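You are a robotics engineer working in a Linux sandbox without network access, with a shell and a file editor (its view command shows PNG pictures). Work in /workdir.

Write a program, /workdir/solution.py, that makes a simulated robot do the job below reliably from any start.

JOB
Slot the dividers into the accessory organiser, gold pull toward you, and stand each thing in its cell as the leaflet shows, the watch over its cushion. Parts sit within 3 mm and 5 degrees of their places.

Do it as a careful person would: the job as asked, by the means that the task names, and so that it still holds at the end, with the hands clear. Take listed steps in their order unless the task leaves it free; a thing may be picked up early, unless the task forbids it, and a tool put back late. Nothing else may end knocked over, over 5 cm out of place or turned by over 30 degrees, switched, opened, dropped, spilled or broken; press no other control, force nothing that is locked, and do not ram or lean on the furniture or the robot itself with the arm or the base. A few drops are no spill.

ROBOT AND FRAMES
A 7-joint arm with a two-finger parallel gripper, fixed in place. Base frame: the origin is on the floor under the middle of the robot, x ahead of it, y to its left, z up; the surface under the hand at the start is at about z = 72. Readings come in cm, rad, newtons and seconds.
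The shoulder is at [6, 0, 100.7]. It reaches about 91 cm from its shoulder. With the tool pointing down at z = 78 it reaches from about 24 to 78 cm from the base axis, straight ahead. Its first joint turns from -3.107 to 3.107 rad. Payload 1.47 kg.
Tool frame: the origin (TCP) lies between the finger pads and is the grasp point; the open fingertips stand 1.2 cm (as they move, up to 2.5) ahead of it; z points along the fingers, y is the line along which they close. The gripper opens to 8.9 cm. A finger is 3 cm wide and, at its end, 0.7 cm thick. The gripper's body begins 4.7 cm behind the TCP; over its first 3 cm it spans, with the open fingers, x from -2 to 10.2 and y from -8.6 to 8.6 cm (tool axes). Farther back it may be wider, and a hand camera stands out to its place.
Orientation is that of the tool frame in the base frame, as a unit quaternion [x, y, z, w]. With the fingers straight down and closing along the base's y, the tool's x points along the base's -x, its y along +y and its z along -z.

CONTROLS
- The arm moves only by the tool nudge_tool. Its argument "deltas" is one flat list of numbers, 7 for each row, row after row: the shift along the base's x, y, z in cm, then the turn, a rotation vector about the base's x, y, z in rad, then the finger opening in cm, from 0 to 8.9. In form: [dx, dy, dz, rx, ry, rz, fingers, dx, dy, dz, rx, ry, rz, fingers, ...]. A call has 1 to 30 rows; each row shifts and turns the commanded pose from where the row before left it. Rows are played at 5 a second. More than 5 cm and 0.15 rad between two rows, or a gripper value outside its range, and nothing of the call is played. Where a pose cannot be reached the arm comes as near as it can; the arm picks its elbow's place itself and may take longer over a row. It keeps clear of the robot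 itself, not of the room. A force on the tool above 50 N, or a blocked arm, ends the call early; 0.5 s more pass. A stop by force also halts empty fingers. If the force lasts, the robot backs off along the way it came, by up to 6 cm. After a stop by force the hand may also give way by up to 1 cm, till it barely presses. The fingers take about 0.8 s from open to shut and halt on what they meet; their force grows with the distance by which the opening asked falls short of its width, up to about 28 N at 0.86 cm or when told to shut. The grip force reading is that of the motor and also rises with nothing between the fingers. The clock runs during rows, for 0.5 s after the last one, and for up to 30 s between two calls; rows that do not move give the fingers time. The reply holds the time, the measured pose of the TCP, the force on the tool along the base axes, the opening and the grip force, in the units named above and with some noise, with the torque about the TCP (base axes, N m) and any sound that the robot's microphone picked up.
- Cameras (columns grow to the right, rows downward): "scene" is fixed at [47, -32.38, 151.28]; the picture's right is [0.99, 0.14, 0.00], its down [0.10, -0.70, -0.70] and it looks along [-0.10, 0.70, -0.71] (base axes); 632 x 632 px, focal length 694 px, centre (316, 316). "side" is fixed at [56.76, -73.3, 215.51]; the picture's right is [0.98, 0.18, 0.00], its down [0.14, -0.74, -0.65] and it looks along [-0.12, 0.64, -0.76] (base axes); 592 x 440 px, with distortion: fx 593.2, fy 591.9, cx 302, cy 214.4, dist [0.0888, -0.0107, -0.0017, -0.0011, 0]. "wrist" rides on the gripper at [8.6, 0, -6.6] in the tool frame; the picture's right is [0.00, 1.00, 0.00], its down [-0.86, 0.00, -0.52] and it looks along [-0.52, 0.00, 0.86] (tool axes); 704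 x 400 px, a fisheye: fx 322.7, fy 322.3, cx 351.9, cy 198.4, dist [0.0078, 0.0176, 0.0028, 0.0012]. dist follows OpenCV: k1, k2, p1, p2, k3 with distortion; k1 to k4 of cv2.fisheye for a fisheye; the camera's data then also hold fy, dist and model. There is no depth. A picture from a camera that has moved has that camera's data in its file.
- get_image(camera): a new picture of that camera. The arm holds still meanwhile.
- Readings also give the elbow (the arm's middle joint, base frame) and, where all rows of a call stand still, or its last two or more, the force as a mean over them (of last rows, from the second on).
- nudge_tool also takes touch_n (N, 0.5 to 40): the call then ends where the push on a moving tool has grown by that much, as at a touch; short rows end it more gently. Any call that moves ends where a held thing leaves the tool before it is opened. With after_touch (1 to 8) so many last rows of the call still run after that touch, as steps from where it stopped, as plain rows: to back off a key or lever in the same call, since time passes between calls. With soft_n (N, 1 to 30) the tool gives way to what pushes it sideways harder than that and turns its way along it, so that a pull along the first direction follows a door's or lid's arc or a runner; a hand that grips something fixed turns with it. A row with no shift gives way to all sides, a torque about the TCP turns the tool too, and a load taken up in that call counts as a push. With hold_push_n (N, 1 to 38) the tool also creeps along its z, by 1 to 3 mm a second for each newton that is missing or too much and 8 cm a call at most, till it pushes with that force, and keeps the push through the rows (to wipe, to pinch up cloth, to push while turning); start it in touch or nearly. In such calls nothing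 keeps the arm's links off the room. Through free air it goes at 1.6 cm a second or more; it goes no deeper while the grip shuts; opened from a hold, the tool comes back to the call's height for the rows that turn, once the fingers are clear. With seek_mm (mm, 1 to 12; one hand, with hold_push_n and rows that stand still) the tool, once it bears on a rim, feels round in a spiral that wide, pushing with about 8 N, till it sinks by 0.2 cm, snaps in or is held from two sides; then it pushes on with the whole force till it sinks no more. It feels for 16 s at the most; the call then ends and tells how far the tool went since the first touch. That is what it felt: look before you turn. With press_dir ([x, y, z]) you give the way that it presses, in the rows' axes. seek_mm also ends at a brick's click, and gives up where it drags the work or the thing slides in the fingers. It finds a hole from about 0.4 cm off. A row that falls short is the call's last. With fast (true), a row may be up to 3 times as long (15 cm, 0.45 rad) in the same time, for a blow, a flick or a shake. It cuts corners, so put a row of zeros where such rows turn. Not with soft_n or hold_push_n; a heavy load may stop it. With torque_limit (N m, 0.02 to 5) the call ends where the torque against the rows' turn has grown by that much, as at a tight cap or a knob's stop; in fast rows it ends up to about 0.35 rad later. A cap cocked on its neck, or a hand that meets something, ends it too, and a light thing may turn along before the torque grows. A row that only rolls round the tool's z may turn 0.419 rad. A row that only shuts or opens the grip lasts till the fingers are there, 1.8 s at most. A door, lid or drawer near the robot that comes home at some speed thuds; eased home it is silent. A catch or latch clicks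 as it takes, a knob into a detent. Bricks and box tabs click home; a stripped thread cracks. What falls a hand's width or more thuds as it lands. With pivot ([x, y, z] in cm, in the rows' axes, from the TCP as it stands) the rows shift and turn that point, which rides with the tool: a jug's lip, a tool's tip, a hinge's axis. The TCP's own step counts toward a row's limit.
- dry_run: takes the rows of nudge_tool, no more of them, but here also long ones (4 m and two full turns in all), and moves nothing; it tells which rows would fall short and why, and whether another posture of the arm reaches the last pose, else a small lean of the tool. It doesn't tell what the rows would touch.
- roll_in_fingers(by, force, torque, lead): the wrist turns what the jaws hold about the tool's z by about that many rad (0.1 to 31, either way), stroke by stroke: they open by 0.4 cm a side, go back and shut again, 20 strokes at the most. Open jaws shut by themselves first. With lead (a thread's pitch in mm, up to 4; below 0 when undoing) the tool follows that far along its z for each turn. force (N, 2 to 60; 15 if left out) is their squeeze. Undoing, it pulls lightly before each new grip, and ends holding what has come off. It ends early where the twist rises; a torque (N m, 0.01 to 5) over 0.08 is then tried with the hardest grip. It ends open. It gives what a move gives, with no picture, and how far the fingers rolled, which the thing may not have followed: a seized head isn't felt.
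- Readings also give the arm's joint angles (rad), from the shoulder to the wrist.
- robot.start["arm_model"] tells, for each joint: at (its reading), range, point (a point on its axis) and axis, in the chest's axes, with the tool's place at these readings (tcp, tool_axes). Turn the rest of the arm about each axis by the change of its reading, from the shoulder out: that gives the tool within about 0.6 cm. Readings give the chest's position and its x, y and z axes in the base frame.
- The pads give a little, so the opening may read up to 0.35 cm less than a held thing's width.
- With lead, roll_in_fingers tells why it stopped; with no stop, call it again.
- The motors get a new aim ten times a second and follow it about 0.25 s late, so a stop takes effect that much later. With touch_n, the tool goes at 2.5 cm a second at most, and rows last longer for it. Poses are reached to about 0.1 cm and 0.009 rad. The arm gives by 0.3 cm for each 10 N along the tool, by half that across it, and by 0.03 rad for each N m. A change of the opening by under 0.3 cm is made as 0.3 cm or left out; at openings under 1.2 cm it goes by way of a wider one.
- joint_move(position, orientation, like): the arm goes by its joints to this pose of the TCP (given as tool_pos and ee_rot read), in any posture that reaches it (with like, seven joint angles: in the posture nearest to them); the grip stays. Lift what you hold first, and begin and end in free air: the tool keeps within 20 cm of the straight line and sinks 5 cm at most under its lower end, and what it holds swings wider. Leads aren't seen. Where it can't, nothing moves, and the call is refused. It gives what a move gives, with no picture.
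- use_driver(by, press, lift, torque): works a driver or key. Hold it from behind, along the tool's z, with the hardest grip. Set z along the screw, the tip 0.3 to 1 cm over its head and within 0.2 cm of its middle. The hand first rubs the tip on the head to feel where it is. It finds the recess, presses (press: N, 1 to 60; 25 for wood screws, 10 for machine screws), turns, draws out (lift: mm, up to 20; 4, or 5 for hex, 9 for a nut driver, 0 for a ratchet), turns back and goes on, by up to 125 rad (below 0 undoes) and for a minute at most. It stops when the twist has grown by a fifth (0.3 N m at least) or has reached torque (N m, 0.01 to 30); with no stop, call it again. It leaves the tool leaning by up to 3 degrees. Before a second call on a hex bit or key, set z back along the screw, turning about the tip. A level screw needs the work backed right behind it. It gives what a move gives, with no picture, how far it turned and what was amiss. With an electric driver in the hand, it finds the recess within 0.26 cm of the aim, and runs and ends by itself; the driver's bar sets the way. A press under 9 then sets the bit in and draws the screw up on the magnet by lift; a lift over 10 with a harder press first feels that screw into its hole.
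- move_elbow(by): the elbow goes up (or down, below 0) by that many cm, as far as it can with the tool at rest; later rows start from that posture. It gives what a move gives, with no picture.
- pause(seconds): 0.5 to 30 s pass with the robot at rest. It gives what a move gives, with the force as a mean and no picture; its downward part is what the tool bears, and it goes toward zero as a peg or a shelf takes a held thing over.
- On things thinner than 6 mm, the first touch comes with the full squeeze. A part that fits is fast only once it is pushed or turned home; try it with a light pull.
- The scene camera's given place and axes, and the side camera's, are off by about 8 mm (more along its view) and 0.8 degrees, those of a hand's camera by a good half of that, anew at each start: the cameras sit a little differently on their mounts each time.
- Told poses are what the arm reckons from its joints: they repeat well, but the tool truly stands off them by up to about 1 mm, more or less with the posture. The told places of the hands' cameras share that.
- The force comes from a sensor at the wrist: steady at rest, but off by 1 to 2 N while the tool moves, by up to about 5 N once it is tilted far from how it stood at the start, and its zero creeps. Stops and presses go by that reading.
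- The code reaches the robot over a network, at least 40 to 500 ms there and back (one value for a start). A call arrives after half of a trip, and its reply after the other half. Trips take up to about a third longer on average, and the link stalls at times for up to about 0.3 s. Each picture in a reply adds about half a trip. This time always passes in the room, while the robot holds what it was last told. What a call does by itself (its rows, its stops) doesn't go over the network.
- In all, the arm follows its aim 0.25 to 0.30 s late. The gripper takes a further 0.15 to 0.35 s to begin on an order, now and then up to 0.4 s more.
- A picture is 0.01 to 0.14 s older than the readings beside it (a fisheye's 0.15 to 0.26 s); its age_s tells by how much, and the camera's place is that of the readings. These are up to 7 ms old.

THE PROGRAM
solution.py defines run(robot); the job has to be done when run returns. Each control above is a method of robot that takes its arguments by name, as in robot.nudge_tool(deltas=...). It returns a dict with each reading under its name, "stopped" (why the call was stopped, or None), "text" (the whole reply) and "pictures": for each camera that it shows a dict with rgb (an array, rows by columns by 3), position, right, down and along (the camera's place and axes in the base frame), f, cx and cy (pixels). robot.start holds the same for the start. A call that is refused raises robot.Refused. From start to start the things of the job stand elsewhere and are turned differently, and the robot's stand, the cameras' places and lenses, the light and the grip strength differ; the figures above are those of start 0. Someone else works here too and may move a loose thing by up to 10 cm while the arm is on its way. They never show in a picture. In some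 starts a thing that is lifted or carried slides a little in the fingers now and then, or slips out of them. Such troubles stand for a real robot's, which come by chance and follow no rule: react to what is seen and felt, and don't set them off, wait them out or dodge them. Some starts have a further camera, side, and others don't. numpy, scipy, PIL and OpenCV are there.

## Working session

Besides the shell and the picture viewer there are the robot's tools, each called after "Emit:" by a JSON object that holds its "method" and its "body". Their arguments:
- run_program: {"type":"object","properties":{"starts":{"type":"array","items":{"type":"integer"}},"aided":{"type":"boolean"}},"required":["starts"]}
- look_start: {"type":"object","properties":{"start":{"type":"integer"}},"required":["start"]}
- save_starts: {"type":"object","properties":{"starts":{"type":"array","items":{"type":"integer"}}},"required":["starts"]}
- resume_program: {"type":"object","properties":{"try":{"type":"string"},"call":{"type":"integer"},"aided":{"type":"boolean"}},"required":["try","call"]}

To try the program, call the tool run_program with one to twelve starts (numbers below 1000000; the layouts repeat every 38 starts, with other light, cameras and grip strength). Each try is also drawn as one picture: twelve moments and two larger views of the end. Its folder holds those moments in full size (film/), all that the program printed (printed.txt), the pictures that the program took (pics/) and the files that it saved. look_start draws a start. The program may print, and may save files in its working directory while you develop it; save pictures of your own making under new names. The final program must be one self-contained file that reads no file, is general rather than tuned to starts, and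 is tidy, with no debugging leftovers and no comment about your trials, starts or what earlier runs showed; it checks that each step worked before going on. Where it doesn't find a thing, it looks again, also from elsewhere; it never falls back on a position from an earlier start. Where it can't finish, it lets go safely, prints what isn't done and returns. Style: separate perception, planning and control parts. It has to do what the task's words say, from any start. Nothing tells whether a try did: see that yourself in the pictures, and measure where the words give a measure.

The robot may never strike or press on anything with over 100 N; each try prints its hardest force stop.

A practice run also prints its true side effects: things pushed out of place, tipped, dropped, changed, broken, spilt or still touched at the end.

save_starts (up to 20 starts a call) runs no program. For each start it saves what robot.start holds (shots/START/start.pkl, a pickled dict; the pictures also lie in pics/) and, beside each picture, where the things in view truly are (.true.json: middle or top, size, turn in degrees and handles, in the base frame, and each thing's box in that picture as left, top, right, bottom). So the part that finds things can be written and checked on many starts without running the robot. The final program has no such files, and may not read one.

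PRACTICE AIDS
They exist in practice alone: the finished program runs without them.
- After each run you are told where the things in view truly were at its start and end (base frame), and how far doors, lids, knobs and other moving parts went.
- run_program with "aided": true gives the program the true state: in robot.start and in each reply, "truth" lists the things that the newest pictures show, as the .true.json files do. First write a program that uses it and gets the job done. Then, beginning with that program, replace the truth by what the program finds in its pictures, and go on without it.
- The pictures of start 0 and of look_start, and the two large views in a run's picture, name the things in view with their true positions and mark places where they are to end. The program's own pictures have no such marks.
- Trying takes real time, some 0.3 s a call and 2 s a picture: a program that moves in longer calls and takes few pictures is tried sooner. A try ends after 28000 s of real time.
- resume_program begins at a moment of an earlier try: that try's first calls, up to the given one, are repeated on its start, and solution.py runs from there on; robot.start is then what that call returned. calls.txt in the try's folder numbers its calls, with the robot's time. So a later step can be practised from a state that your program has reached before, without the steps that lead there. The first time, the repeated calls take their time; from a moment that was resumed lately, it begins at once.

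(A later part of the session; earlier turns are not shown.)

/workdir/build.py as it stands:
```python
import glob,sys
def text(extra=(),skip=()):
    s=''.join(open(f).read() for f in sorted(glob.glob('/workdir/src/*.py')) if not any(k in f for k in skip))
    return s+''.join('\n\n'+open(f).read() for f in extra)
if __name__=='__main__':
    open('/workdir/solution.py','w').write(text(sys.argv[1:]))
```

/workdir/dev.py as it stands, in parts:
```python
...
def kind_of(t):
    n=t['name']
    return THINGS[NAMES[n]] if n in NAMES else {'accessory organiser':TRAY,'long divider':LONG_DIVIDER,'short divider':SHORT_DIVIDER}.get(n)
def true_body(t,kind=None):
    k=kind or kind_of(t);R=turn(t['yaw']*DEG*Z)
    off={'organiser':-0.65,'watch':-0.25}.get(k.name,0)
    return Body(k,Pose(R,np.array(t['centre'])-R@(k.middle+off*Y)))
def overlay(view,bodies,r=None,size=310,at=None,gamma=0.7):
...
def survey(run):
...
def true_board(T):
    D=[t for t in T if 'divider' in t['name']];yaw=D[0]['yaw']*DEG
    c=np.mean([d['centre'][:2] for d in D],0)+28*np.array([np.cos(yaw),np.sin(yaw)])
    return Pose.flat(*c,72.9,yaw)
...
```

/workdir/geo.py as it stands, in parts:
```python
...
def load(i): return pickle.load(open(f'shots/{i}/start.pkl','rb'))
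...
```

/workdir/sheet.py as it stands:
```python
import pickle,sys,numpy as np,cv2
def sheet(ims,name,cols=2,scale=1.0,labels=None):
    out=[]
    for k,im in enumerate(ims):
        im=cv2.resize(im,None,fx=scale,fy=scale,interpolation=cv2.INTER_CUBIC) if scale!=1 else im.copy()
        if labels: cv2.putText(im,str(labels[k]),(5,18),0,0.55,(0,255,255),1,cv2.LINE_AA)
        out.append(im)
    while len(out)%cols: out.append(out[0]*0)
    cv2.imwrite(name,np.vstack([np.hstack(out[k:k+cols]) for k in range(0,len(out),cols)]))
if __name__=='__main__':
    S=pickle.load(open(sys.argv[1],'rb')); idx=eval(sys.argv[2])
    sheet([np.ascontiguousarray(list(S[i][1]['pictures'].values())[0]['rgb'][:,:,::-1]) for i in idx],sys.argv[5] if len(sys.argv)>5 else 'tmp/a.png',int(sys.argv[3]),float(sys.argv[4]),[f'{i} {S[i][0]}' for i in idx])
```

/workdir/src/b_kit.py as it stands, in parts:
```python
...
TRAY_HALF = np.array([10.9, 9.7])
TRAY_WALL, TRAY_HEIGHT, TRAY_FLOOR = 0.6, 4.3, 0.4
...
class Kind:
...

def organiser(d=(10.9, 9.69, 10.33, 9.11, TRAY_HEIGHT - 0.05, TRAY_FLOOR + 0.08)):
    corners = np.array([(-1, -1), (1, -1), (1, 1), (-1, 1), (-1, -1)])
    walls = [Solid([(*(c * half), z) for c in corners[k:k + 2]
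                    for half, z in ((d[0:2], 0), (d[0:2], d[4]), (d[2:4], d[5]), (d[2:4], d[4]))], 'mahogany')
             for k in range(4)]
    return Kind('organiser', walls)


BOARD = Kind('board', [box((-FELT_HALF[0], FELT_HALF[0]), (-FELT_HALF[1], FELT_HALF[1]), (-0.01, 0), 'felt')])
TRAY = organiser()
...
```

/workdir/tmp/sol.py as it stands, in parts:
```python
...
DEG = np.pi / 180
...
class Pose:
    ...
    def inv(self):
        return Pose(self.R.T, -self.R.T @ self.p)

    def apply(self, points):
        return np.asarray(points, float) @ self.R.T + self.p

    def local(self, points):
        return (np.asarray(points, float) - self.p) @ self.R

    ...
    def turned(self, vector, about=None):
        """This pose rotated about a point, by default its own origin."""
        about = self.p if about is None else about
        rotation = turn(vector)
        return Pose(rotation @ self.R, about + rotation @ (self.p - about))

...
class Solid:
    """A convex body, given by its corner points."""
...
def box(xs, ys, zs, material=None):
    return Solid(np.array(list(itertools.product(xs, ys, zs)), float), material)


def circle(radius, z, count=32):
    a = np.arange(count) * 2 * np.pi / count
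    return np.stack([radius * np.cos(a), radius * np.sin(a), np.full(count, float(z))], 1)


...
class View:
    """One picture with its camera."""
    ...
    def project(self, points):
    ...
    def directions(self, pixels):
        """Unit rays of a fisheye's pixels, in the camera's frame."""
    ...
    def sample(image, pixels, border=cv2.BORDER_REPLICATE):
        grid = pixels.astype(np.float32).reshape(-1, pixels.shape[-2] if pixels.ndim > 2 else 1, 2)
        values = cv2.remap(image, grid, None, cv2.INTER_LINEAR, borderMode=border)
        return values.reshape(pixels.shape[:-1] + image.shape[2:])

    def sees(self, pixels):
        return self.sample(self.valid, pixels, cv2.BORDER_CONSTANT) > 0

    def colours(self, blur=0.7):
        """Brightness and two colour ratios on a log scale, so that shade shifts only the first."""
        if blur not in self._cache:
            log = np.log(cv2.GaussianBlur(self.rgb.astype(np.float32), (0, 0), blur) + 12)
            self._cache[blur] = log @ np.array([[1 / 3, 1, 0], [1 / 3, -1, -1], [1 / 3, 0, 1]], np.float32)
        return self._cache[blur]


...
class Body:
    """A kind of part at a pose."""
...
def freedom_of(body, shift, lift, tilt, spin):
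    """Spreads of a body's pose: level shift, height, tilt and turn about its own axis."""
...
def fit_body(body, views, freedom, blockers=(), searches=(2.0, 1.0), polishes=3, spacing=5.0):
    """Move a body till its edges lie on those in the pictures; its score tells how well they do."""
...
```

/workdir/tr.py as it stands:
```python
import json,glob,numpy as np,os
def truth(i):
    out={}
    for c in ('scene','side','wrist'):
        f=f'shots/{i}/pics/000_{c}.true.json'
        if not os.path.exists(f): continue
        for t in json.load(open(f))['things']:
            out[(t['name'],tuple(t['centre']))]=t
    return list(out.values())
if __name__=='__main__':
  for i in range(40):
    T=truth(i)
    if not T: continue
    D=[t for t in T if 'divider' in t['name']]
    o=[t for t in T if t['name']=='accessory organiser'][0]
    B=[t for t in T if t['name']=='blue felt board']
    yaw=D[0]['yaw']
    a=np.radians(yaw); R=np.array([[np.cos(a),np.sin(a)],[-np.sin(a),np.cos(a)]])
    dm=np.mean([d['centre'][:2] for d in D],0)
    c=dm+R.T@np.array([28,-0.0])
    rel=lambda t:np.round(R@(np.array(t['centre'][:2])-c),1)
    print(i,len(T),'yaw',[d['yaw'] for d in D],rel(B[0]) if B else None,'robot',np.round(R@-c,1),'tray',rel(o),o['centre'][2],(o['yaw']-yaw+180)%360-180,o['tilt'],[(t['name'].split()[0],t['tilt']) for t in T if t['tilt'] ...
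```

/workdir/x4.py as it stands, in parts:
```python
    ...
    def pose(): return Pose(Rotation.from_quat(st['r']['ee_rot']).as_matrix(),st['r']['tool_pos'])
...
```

```bash
cd /workdir; python3 - <<'E'
s=open('/workdir/src/b_kit.py').read()
a=s.index("def organiser(");b=s.index("BOARD = Kind")
s=s[:a]+'''def organiser():
    outer, inner, top = TRAY_HALF, TRAY_HALF - TRAY_WALL + 0.02, TRAY_HEIGHT - 0.05
    corners = np.array([(-1, -1), (1, -1), (1, 1), (-1, 1), (-1, -1)])
    walls = [Solid([(*(c * half), z) for c in corners[k:k + 2]
                    for half, z in ((outer, 0), (outer, top), (inner, TRAY_FLOOR + 0.08), (inner, top))], 'mahogany')
             for k in range(4)]
    return Kind('organiser', walls)


'''+s[b:]
open('/workdir/src/b_kit.py','w').write(s)
E
cat > col.py <<'E'
from dev import *
def labels(v,bodies,B):
    "per pixel material by ray casting (coarse)"
    uv=np.stack(np.meshgrid(np.arange(3,701,2.),np.arange(3,397,2.)),-1).reshape(-1,2)
    d=v.directions(uv)@v.camera.R.T
    t=(B.p[2]-v.eye[2])/np.minimum(d[:,2],-1e-3);g=B.local(v.eye+d*t[:,None])
    lab=np.full(len(uv),'',dtype='U10');depth=np.full(len(uv),1e3)
    lab[(abs(g[:,0])<43.2)&(abs(g[:,1])<15.5)]='felt'
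    lab[((abs(g[:,0])>44.5)|(abs(g[:,1])>17))&(g[:,0]>-40)&(g[:,0]<60)&(g[:,1]>-18.5)&((g[:,1]<17.5)|((g[:,0]>40)&(g[:,1]<35)))]='wood'
    for b in bodies:
        if b.kind is TRAY:
            q=b.pose.local(v.eye+d*((b.pose.p[2]+0.45-v.eye[2])/np.minimum(d[:,2],-1e-3))[:,None])
            lab[(abs(q[:,0])<13)&(abs(q[:,1])<13)]='';lab[(abs(q[:,0])<10.3)&(abs(q[:,1])<9.1)]='lining'
    for b in bodies:
        near=np.where(np.linalg.norm(np.cross(d,b.middle-v.eye),axis=1)<b.kind.reach+0.3)[0]
        e=b.pose.local(v.eye);dl=d[near]@b.pose.R
        for s in b.kind.solids:
            st=s.planes[:,:3]@e+s.planes[:,3];rate=dl@s.planes[:,:3].T;rate[abs(rate)<1e-7]=1e-7;tt=-st/rate
            en=np.where(rate<0,tt,0).max(1);le=np.where(rate>0,tt,1e3).min(1)
            h=(en<le)&(en<depth[near]);depth[near[h]]=en[h];m=np.full(len(near),s.material,dtype='U10')
            p=e+dl*en[:,None];r=np.hypot(p[:,0],p[:,1])
            if b.kind.name=='watch': m[(p[:,2]>1.75)&(r<2.15)]=''
            if 'belt' in b.kind.name: m[((p[:,2]>3.9)&(r<0.9))|((p[:,0]>1.6)&(p[:,2]<3.9))]=''
            if 'divider' in b.kind.name: m[(p[:,2]<1.3)&(abs(abs(p[:,0])-6.5)<1.6)]=''
            lab[near[h]]=m[h]
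    lab[~v.sees(uv)]=''
    L=lab.reshape(197,-1);ok=np.ones(L.shape,bool)
    for a in (0,1):
        for s in (-1,1): ok&=(np.roll(L,s,a)==L)|((L=='gold')&False)
    lab[~ok.ravel()]=''
    return lab,v.sample(v.colours(),uv)
if __name__=='__main__':
  out={}
  for run in sorted(glob.glob('runs/0[01][09]_start*')):
    if not os.path.exists(run+'/survey.pkl'): continue
    st,V,cloud,T,e=survey(run);B=true_board(T)
    TT=[t for t in T if kind_of(t)];bodies=[true_body(t) for t in TT]
    for k,t in enumerate(TT):
        o=bodies[k];oth=bodies[:k]+bodies[k+1:]
        if t['tilt']<2: bodies[k]=fit_body(o,V,freedom_of(o,0.2,0.2,0,0.02),oth,searches=())
        else:
            c=[]
            for a in np.arange(8)*np.pi/4:
                h=Body(o.kind,o.pose.turned(t['tilt']*DEG*np.array([np.cos(a),np.sin(a),0]),o.middle))
                c.append(fit_body(h,V,freedom_of(h,0.3,0.3,0.2,0.5),oth))
            bodies[k]=max(c,key=lambda b:b.score);print(t['name'],t['tilt'],round(bodies[k].pose.tilt/DEG),round(bodies[k].score,2),bodies[k].middle-o.middle)
    pickle.dump([(b.kind.name,b.pose.R,b.pose.p) for b in bodies],open(run+'/bodies.pkl','wb'))
    out[run]=[labels(v,bodies,B) for v in V]
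    out[run]=[(l[l!=''],c[l!='']) for l,c in out[run]]
    print(run,np.median(np.vstack([c[l=='felt'] for l,c in out[run]]),0),np.array([np.median(c[l=='felt',0]) for l,c in out[run]]))
  pickle.dump(out,open('tmp/col.pkl','wb'))
E
python3 col.py
cat > col2.py <<'E'
import pickle,numpy as np,cv2
D=pickle.load(open('tmp/col.pkl','rb'));M={}
rng=np.random.default_rng(0)
for run,views in D.items():
    f=np.median(np.vstack([c[l=='felt'] for l,c in views]),0)
    L=np.concatenate([l for l,c in views]);C=np.vstack([c for l,c in views])-f
    for m in np.unique(L):
        c=C[L==m];M.setdefault(str(m),[]).append(c[rng.integers(len(c),size=600)])
M={m:np.vstack(v) for m,v in M.items()};pickle.dump(M,open('tmp/M.pkl','wb'))
im=np.full((800,1600,3),255,'u1');cols={m:tuple(int(x) for x in rng.integers(0,230,3)) for m in M}
for it in range(0,len(M['felt']),3):
  for m,c in M.items():
    if it<len(c):
        x=c[it];cv2.circle(im,(int(250+x[1]*250),int(250-x[2]*300)),1,cols[m],-1);cv2.circle(im,(int(1150+(x[1]-x[2])*130),int(400-x[0]*250)),1,cols[m],-1)
for m,c in M.items():
    x=np.median(c,0);print(m,x.round(2),c.std(0).round(2))
    for p in ((int(250+x[1]*250),int(250-x[2]*300)),(int(1150+(x[1]-x[2])*130),int(400-x[0]*250))): cv2.putText(im,m,p,0,0.6,(0,0,0),2)
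cv2.imwrite('tmp/a.png',im)
E
python3 col2.py
```

```text
purple ring case 18 18 0.67 [-0.04 -0.12 -0.12]
green balm pot 21 20 0.7 [-0.03 -0.01 -0.05]
teal ring case 12 11 0.69 [-0.01 -0.08 -0.07]Traceback (most recent call last):
  File "/workdir/col.py", line 48, in <module>
    out[run]=[labels(v,bodies,B) for v in V]
              ~~~~~~^^^^^^^^^^^^
  File "/workdir/col.py", line 26, in labels
    lab[~v.sees(uv)]=''
         ~~~~~~^^^^
  File "/workdir/tmp/sol.py", line 387, in sees
    return self.sample(self.valid, pixels, cv2.BORDER_CONSTANT) > 0
           ~~~~~~~~~~~^^^^^^^^^^^^^^^^^^^^^^^^^^^^^^^^^^^^^^^^^
  File "/workdir/tmp/sol.py", line 383, in sample
    values = cv2.remap(image, grid, None, cv2.INTER_LINEAR, borderMode=border)
cv2.error: OpenCV(4.12.0) /io/opencv/modules/imgproc/src/imgwarp.cpp:1713: error: (-215:Assertion failed) dst.cols < SHRT_MAX && dst.rows < SHRT_MAX && src.cols < SHRT_MAX && src.rows < SHRT_MAX in function 'remap'

Traceback (most recent call last):
  File "/workdir/col2.py", line 2, in <module>
    D=pickle.load(open('tmp/col.pkl','rb'));M={}
                  ~~~~^^^^^^^^^^^^^^^^^^^^
FileNotFoundError: [Errno 2] No such file or directory: 'tmp/col.pkl'
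```

View /workdir/tmp/a.png

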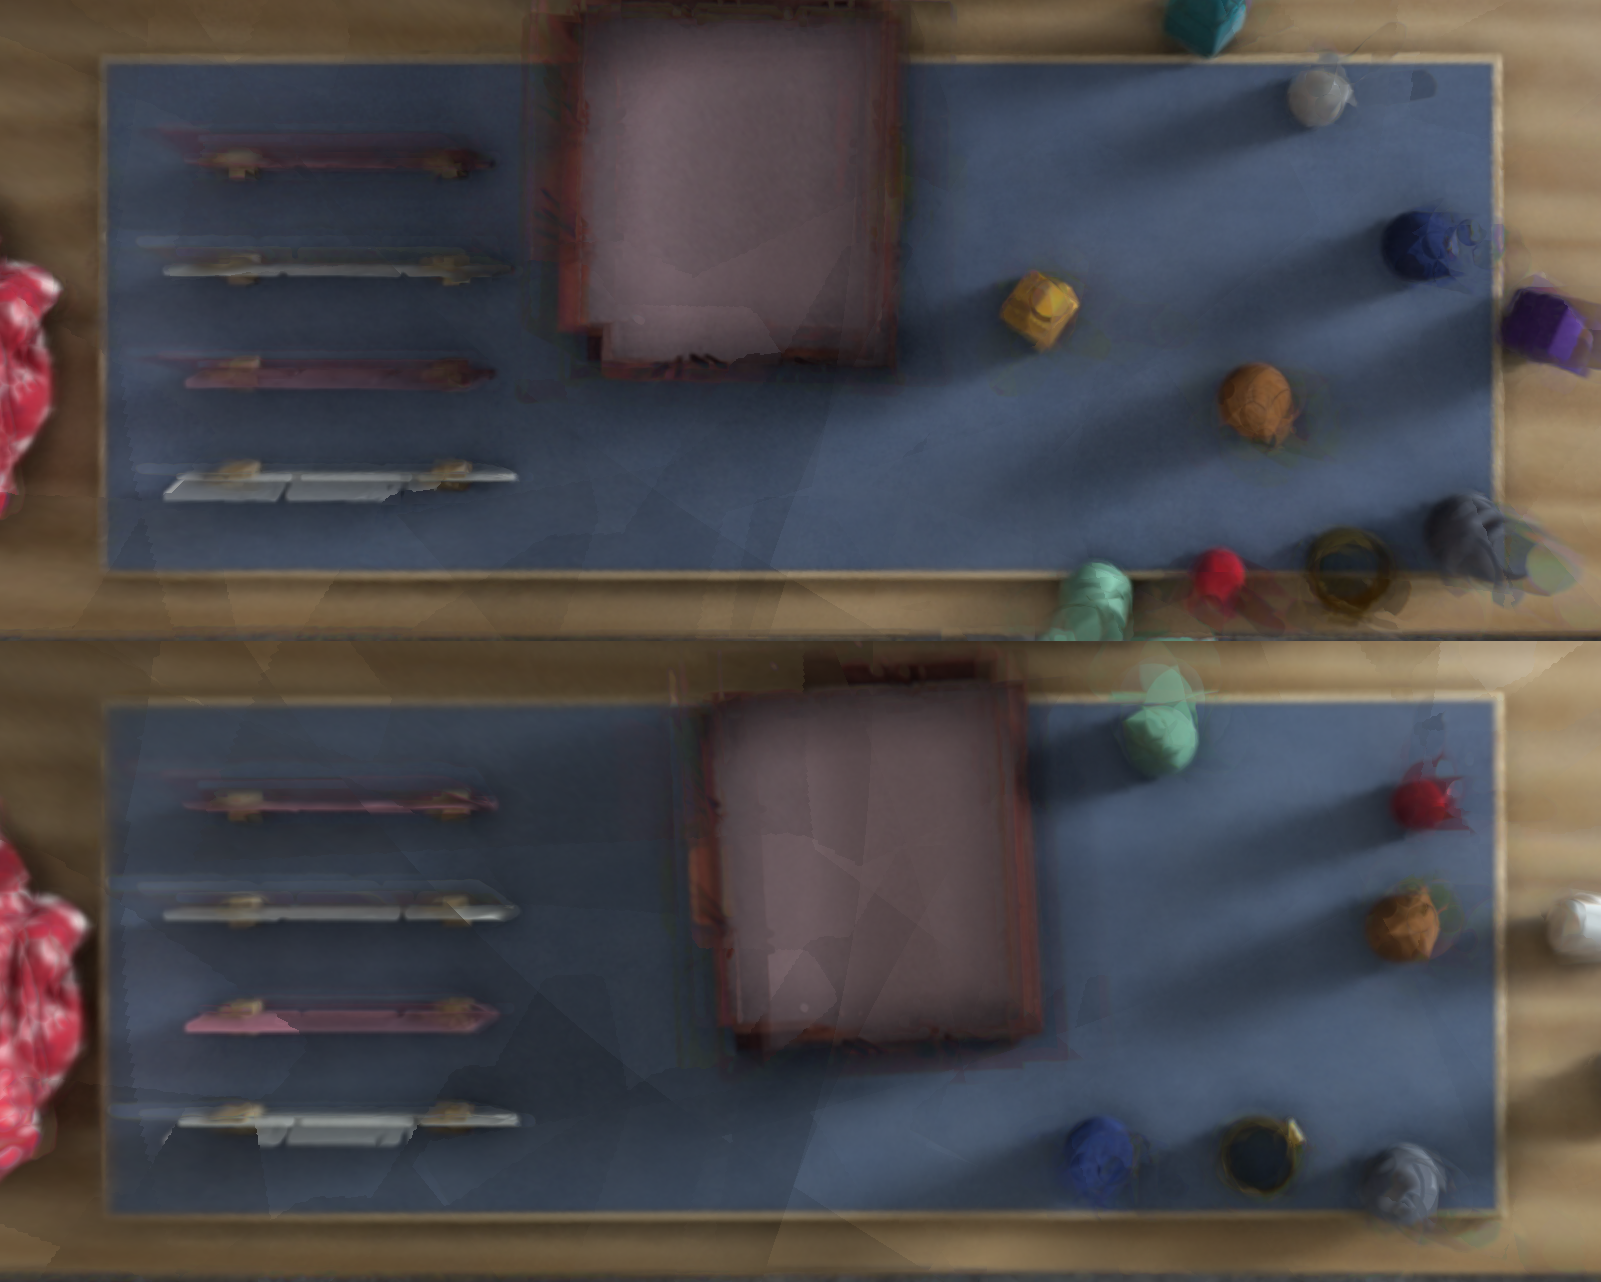

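```bash
cd /workdir; sed -i 's/lab\[~v.sees(uv)\]=/lab[~v.sees(uv.reshape(197,-1,2)).ravel()]=/; s/v.sample(v.colours(),uv)$/v.sample(v.colours(),uv.reshape(197,-1,2)).reshape(-1,3)/' col.py; python3 col.py && python3 col2.py
```

```text
purple ring case 18 18 0.67 [-0.04 -0.12 -0.12]
green balm pot 21 20 0.7 [-0.03 -0.01 -0.05]
teal ring case 12 11 0.69 [-0.01 -0.08 -0.07]
runs/009_start0 [ 4.37 -0.13  0.2 ] [4.03 4.36 4.15 4.5  4.44 4.27 4.55 4.26 4.57 4.49 4.54]
white nail varnish 94 96 0.74 [-0.01 -0.07  0.1 ]
runs/009_start19 [ 4.37 -0.14  0.18] [4.06 4.35 4.09 4.4  4.29 4.36 4.58 4.3  4.62 4.56 4.53 4.56]
amber scent bottle 90 93 0.72 [-0.02 -0.09  0.09]
purple ring case 16 16 0.67 [-0.05 -0.12  0.07]
runs/009_start4 [ 4.48 -0.14  0.22] [4.5  4.46 4.53 4.52 4.52 4.44 4.45 4.52 4.48 4.48 4.44 4.54]
teal ring case 16 15 0.68 [ 0.07  0.23 -0.24]
runs/009_start5 [ 4.41 -0.15  0.22] [4.48 4.41 4.39 4.41 4.38 4.34 4.45 4.35 4.35 4.5  4.4  4.45]
teal ring case 15 16 0.69 [-0.21 -0.07  0.02]
runs/010_start1 [ 4.46 -0.15  0.2 ] [4.41 4.51 4.47 4.45 4.26 4.2  4.53 4.59 4.33 5.22 4.49 4.47]
coiled tan belt 14 15 0.56 [0.04 0.02 0.16]
amber scent bottle 90 91 0.71 [ 0.04 -0.11  0.  ]
green balm pot 16 15 0.61 [ 0.08 -0.06  0.04]
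runs/010_start11 [ 4.43 -0.14  0.19] [4.5  4.42 4.36 4.43 4.45 4.31 4.54 4.47 4.44 4.34 4.45 4.42]
watch cushion 16 15 0.62 [-0.11  0.02  0.12]
white nail varnish 94 97 0.81 [-0.14  0.03  0.01]
runs/010_start14 [ 4.47 -0.12  0.22] [4.31 4.44 4.43 4.44 4.42 4.5  4.44 4.6  4.54 4.52 4.6  4.5 ]
coiled tan belt 14 13 0.69 [ 0.01 -0.1   0.04]
runs/010_start15 [ 4.31 -0.1   0.18] [4.27 4.4  3.97 4.42 4.17 4.16 4.29 4.36 4.33 4.53 4.5  4.38]
runs/010_start21 [ 4.42 -0.13  0.21] [4.44 4.44 4.16 4.53 4.24 4.21 4.54 4.57 4.39 4.45 4.49 4.49]
runs/010_start23 [ 4.43 -0.18  0.25] [4.35 4.43 3.97 4.55 4.34 4.32 4.46 4.38 4.36 4.55 4.62 4.59]
amber scent bottle 64 66 0.76 [-0.13  0.03 -0.03]
gold bangle watch 14 19 0.49 [0.11 0.21 0.02]
runs/010_start29 [ 4.43 -0.13  0.19] [4.37 4.43 4.15 4.5  4.28 4.23 4.55 4.59 4.34 4.54 4.62]
red nail varnish 94 96 0.85 [-0.16  0.01  0.08]
purple ring case 16 15 0.67 [-0.13  0.   -0.07]
green balm pot 15 15 0.6 [-0.2  -0.03  0.01]
runs/010_start32 [ 4.53 -0.06  0.17] [4.51 4.45 4.52 4.6  4.62 4.49 4.49 4.54 4.6  4.61 4.5  4.58]
coiled navy belt 12 11 0.67 [ 0.04  0.11 -0.08]
teal ring case 90 89 0.69 [ 0.03  0.14 -0.09]
runs/010_start7 [ 4.49 -0.12  0.19] [4.54 4.53 4.27 4.46 4.42 4.38 4.39 4.61 4.49 5.17 4.68 4.65]
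red nail varnish 94 97 0.78 [-0.11 -0.03  0.03]
watch cushion 13 13 0.66 [ 0.03 -0.02  0.04]
runs/010_start8 [ 4.5  -0.12  0.19] [4.51 4.5  4.51 4.53 4.45 4.47 4.51 4.48 4.54 4.51 4.51 4.49]
amber [ 0.12  0.4  -0.75] [0.34 0.06 0.19]
black [-0.62  0.12 -0.12] [0.33 0.1  0.07]
felt [ 0. -0. -0.] [0.22 0.03 0.03]
gold [-0.1   0.29 -0.73] [0.45 0.1  0.19]
green [ 0.45 -0.18 -0.32] [0.32 0.06 0.04]
grey [ 0.06  0.09 -0.1 ] [0.37 0.04 0.03]
ivory [ 0.43  0.12 -0.2 ] [0.37 0.04 0.02]
lining [ 0.22  0.28 -0.14] [0.2  0.02 0.01]
mahogany [-0.56  0.49 -0.21] [0.36 0.11 0.09]
navy [-0.24 -0.02  0.23] [0.39 0.09 0.1 ]
purple [-0.08  0.41  0.4 ] [0.33 0.08 0.14]
red [-0.27  1.02 -0.06] [0.34 0.25 0.13]
rose [-0.    0.47 -0.08] [0.34 0.04 0.02]
tan [ 0.04  0.47 -0.55] [0.34 0.05 0.08]
teal [-0.15 -0.5  -0.11] [0.31 0.21 0.05]
white [ 0.57  0.12 -0.19] [0.34 0.03 0.03]
wood [ 0.41  0.28 -0.43] [0.29 0.05 0.07]
```

View /workdir/tmp/a.png

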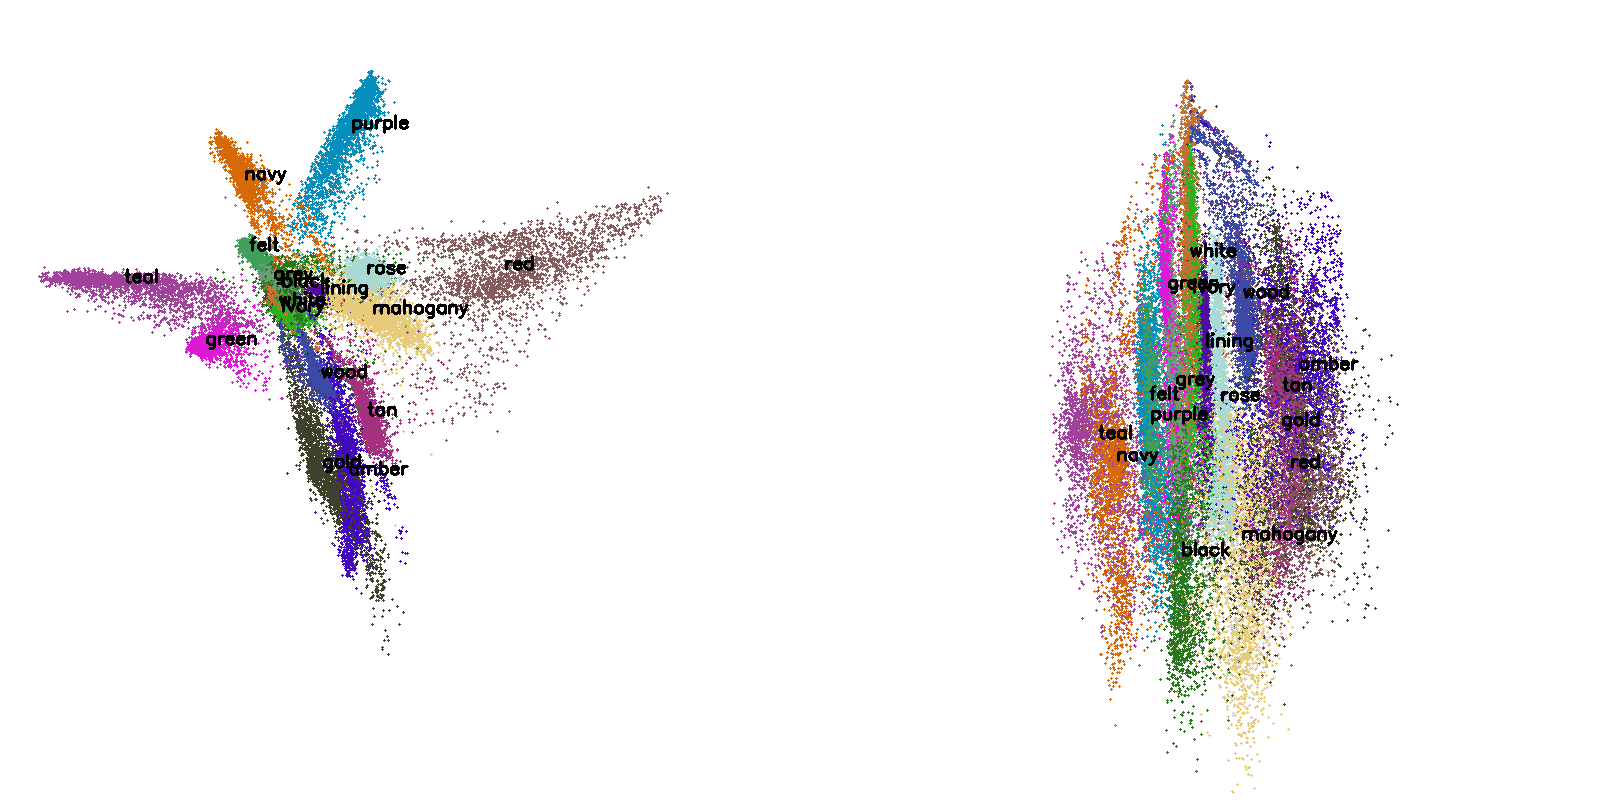

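```bash
cd /workdir; cat > col3.py <<'E'
import pickle,numpy as np
M=pickle.load(open('tmp/M.pkl','rb'))
M['white']=np.vstack([M['white'],M.pop('ivory')])
for m,c in M.items():
    w=np.ones(len(c))
    for _ in range(20):
        mu=w@c/w.sum();d=c-mu;S=(d*w[:,None]).T@d/len(c)+np.diag([0.05,0.012,0.012])**2
        w=(6+3)/(6+(d@np.linalg.inv(S)*d).sum(1))
    S+=np.diag([0.15,0.012,0.012])**2
    L=np.linalg.cholesky(S);f=lambda v:'('+', '.join(f'{x:.2f}'.replace('-0.00','0.00') for x in v)+')'
    print(f"    '{m}': ({f(mu)}, ("+', '.join(f'{x:.3f}' for x in L[np.tril_indices(3)])+")),")
E
python3 col3.py > tmp/pal.txt; cat tmp/pal.txt
cat > t8.py <<'E'
from dev import *
st,V,cloud,T,e=survey('runs/009_start4')
t=[true_body(t) for t in T if t['name']=='accessory organiser'][0];t=fit_body(t,V,freedom_of(t,0.2,0.2,0,0.02))
P=Body(Kind('p',[box((-2.2,2.2),(-11,-9.7),(1.7,2.7))]),t.pose)
ims=[overlay(v,[P],45,400,at=t.pose.apply([0,-10,2])) for v in (V[0],V[1],V[2],V[3])]
from tr import truth
S=pickle.load(open('runs/007_start14/shots.pkl','rb'));h,_=pickle.load(open('tmp/B.pkl','rb'))
W=[View(r['pictures']['wrist'],r['width'],h) for _,r in S[15:30]]
T=truth(14);t=[true_body(t) for t in T if t['name']=='accessory organiser'][0];t=fit_body(t,W[:9],freedom_of(t,0.2,0.2,0,0.02));P.pose=t.pose
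c=[v for v in W if v.sees(v.project(t.pose.apply([[0,-10,2]])))[0]];c.sort(key=lambda v:np.linalg.norm(v.eye-t.pose.apply([0,-20,2])))
ims+=[overlay(v,[P],70,400,at=t.pose.apply([0,-10,2])) for v in c[:4]]
d=[true_body(t) for t in T if 'divider' in t['name']][1]
H=Body(Kind('p',[box((5.5,7.5),(-0.8,0.8),(0,1.1))]),d.pose)
ims+=[overlay(v,[H,d],60,400,at=d.pose.apply([6.5,0,1])) for v in W[9:13]]
sheet(ims,'tmp/a.png',4)
E
python3 t8.py
```

```text
    'amber': ((0.13, 0.39, -0.75), (0.340, -0.017, 0.043, -0.018, -0.108, 0.126)),
    'black': ((-0.60, 0.13, -0.12), (0.337, -0.015, 0.063, -0.012, -0.005, 0.045)),
    'felt': ((0.00, 0.00, 0.00), (0.237, -0.002, 0.026, 0.001, -0.008, 0.023)),
    'gold': ((-0.07, 0.30, -0.72), (0.446, -0.008, 0.084, -0.004, -0.138, 0.086)),
    'green': ((0.43, -0.18, -0.32), (0.298, -0.015, 0.040, 0.003, 0.005, 0.027)),
    'grey': ((0.08, 0.10, -0.10), (0.365, -0.014, 0.033, 0.008, -0.016, 0.027)),
    'lining': ((0.20, 0.28, -0.14), (0.248, 0.001, 0.022, 0.001, -0.002, 0.020)),
    'mahogany': ((-0.58, 0.49, -0.21), (0.377, -0.016, 0.106, -0.007, -0.041, 0.043)),
    'navy': ((-0.28, -0.03, 0.24), (0.356, 0.001, 0.059, -0.004, -0.056, 0.044)),
    'purple': ((-0.08, 0.40, 0.40), (0.331, -0.011, 0.074, 0.013, 0.104, 0.061)),
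    'red': ((-0.25, 1.05, -0.07), (0.319, -0.028, 0.212, -0.023, 0.048, 0.092)),
    'rose': ((0.03, 0.47, -0.08), (0.369, -0.017, 0.038, 0.002, -0.002, 0.027)),
    'tan': ((-0.01, 0.47, -0.55), (0.320, -0.010, 0.037, 0.002, -0.046, 0.052)),
    'teal': ((-0.15, -0.50, -0.12), (0.313, -0.023, 0.186, 0.017, -0.024, 0.031)),
    'white': ((0.52, 0.12, -0.20), (0.380, -0.011, 0.030, 0.002, -0.012, 0.026)),
    'wood': ((0.43, 0.28, -0.42), (0.291, -0.024, 0.035, 0.026, -0.032, 0.037)),
```

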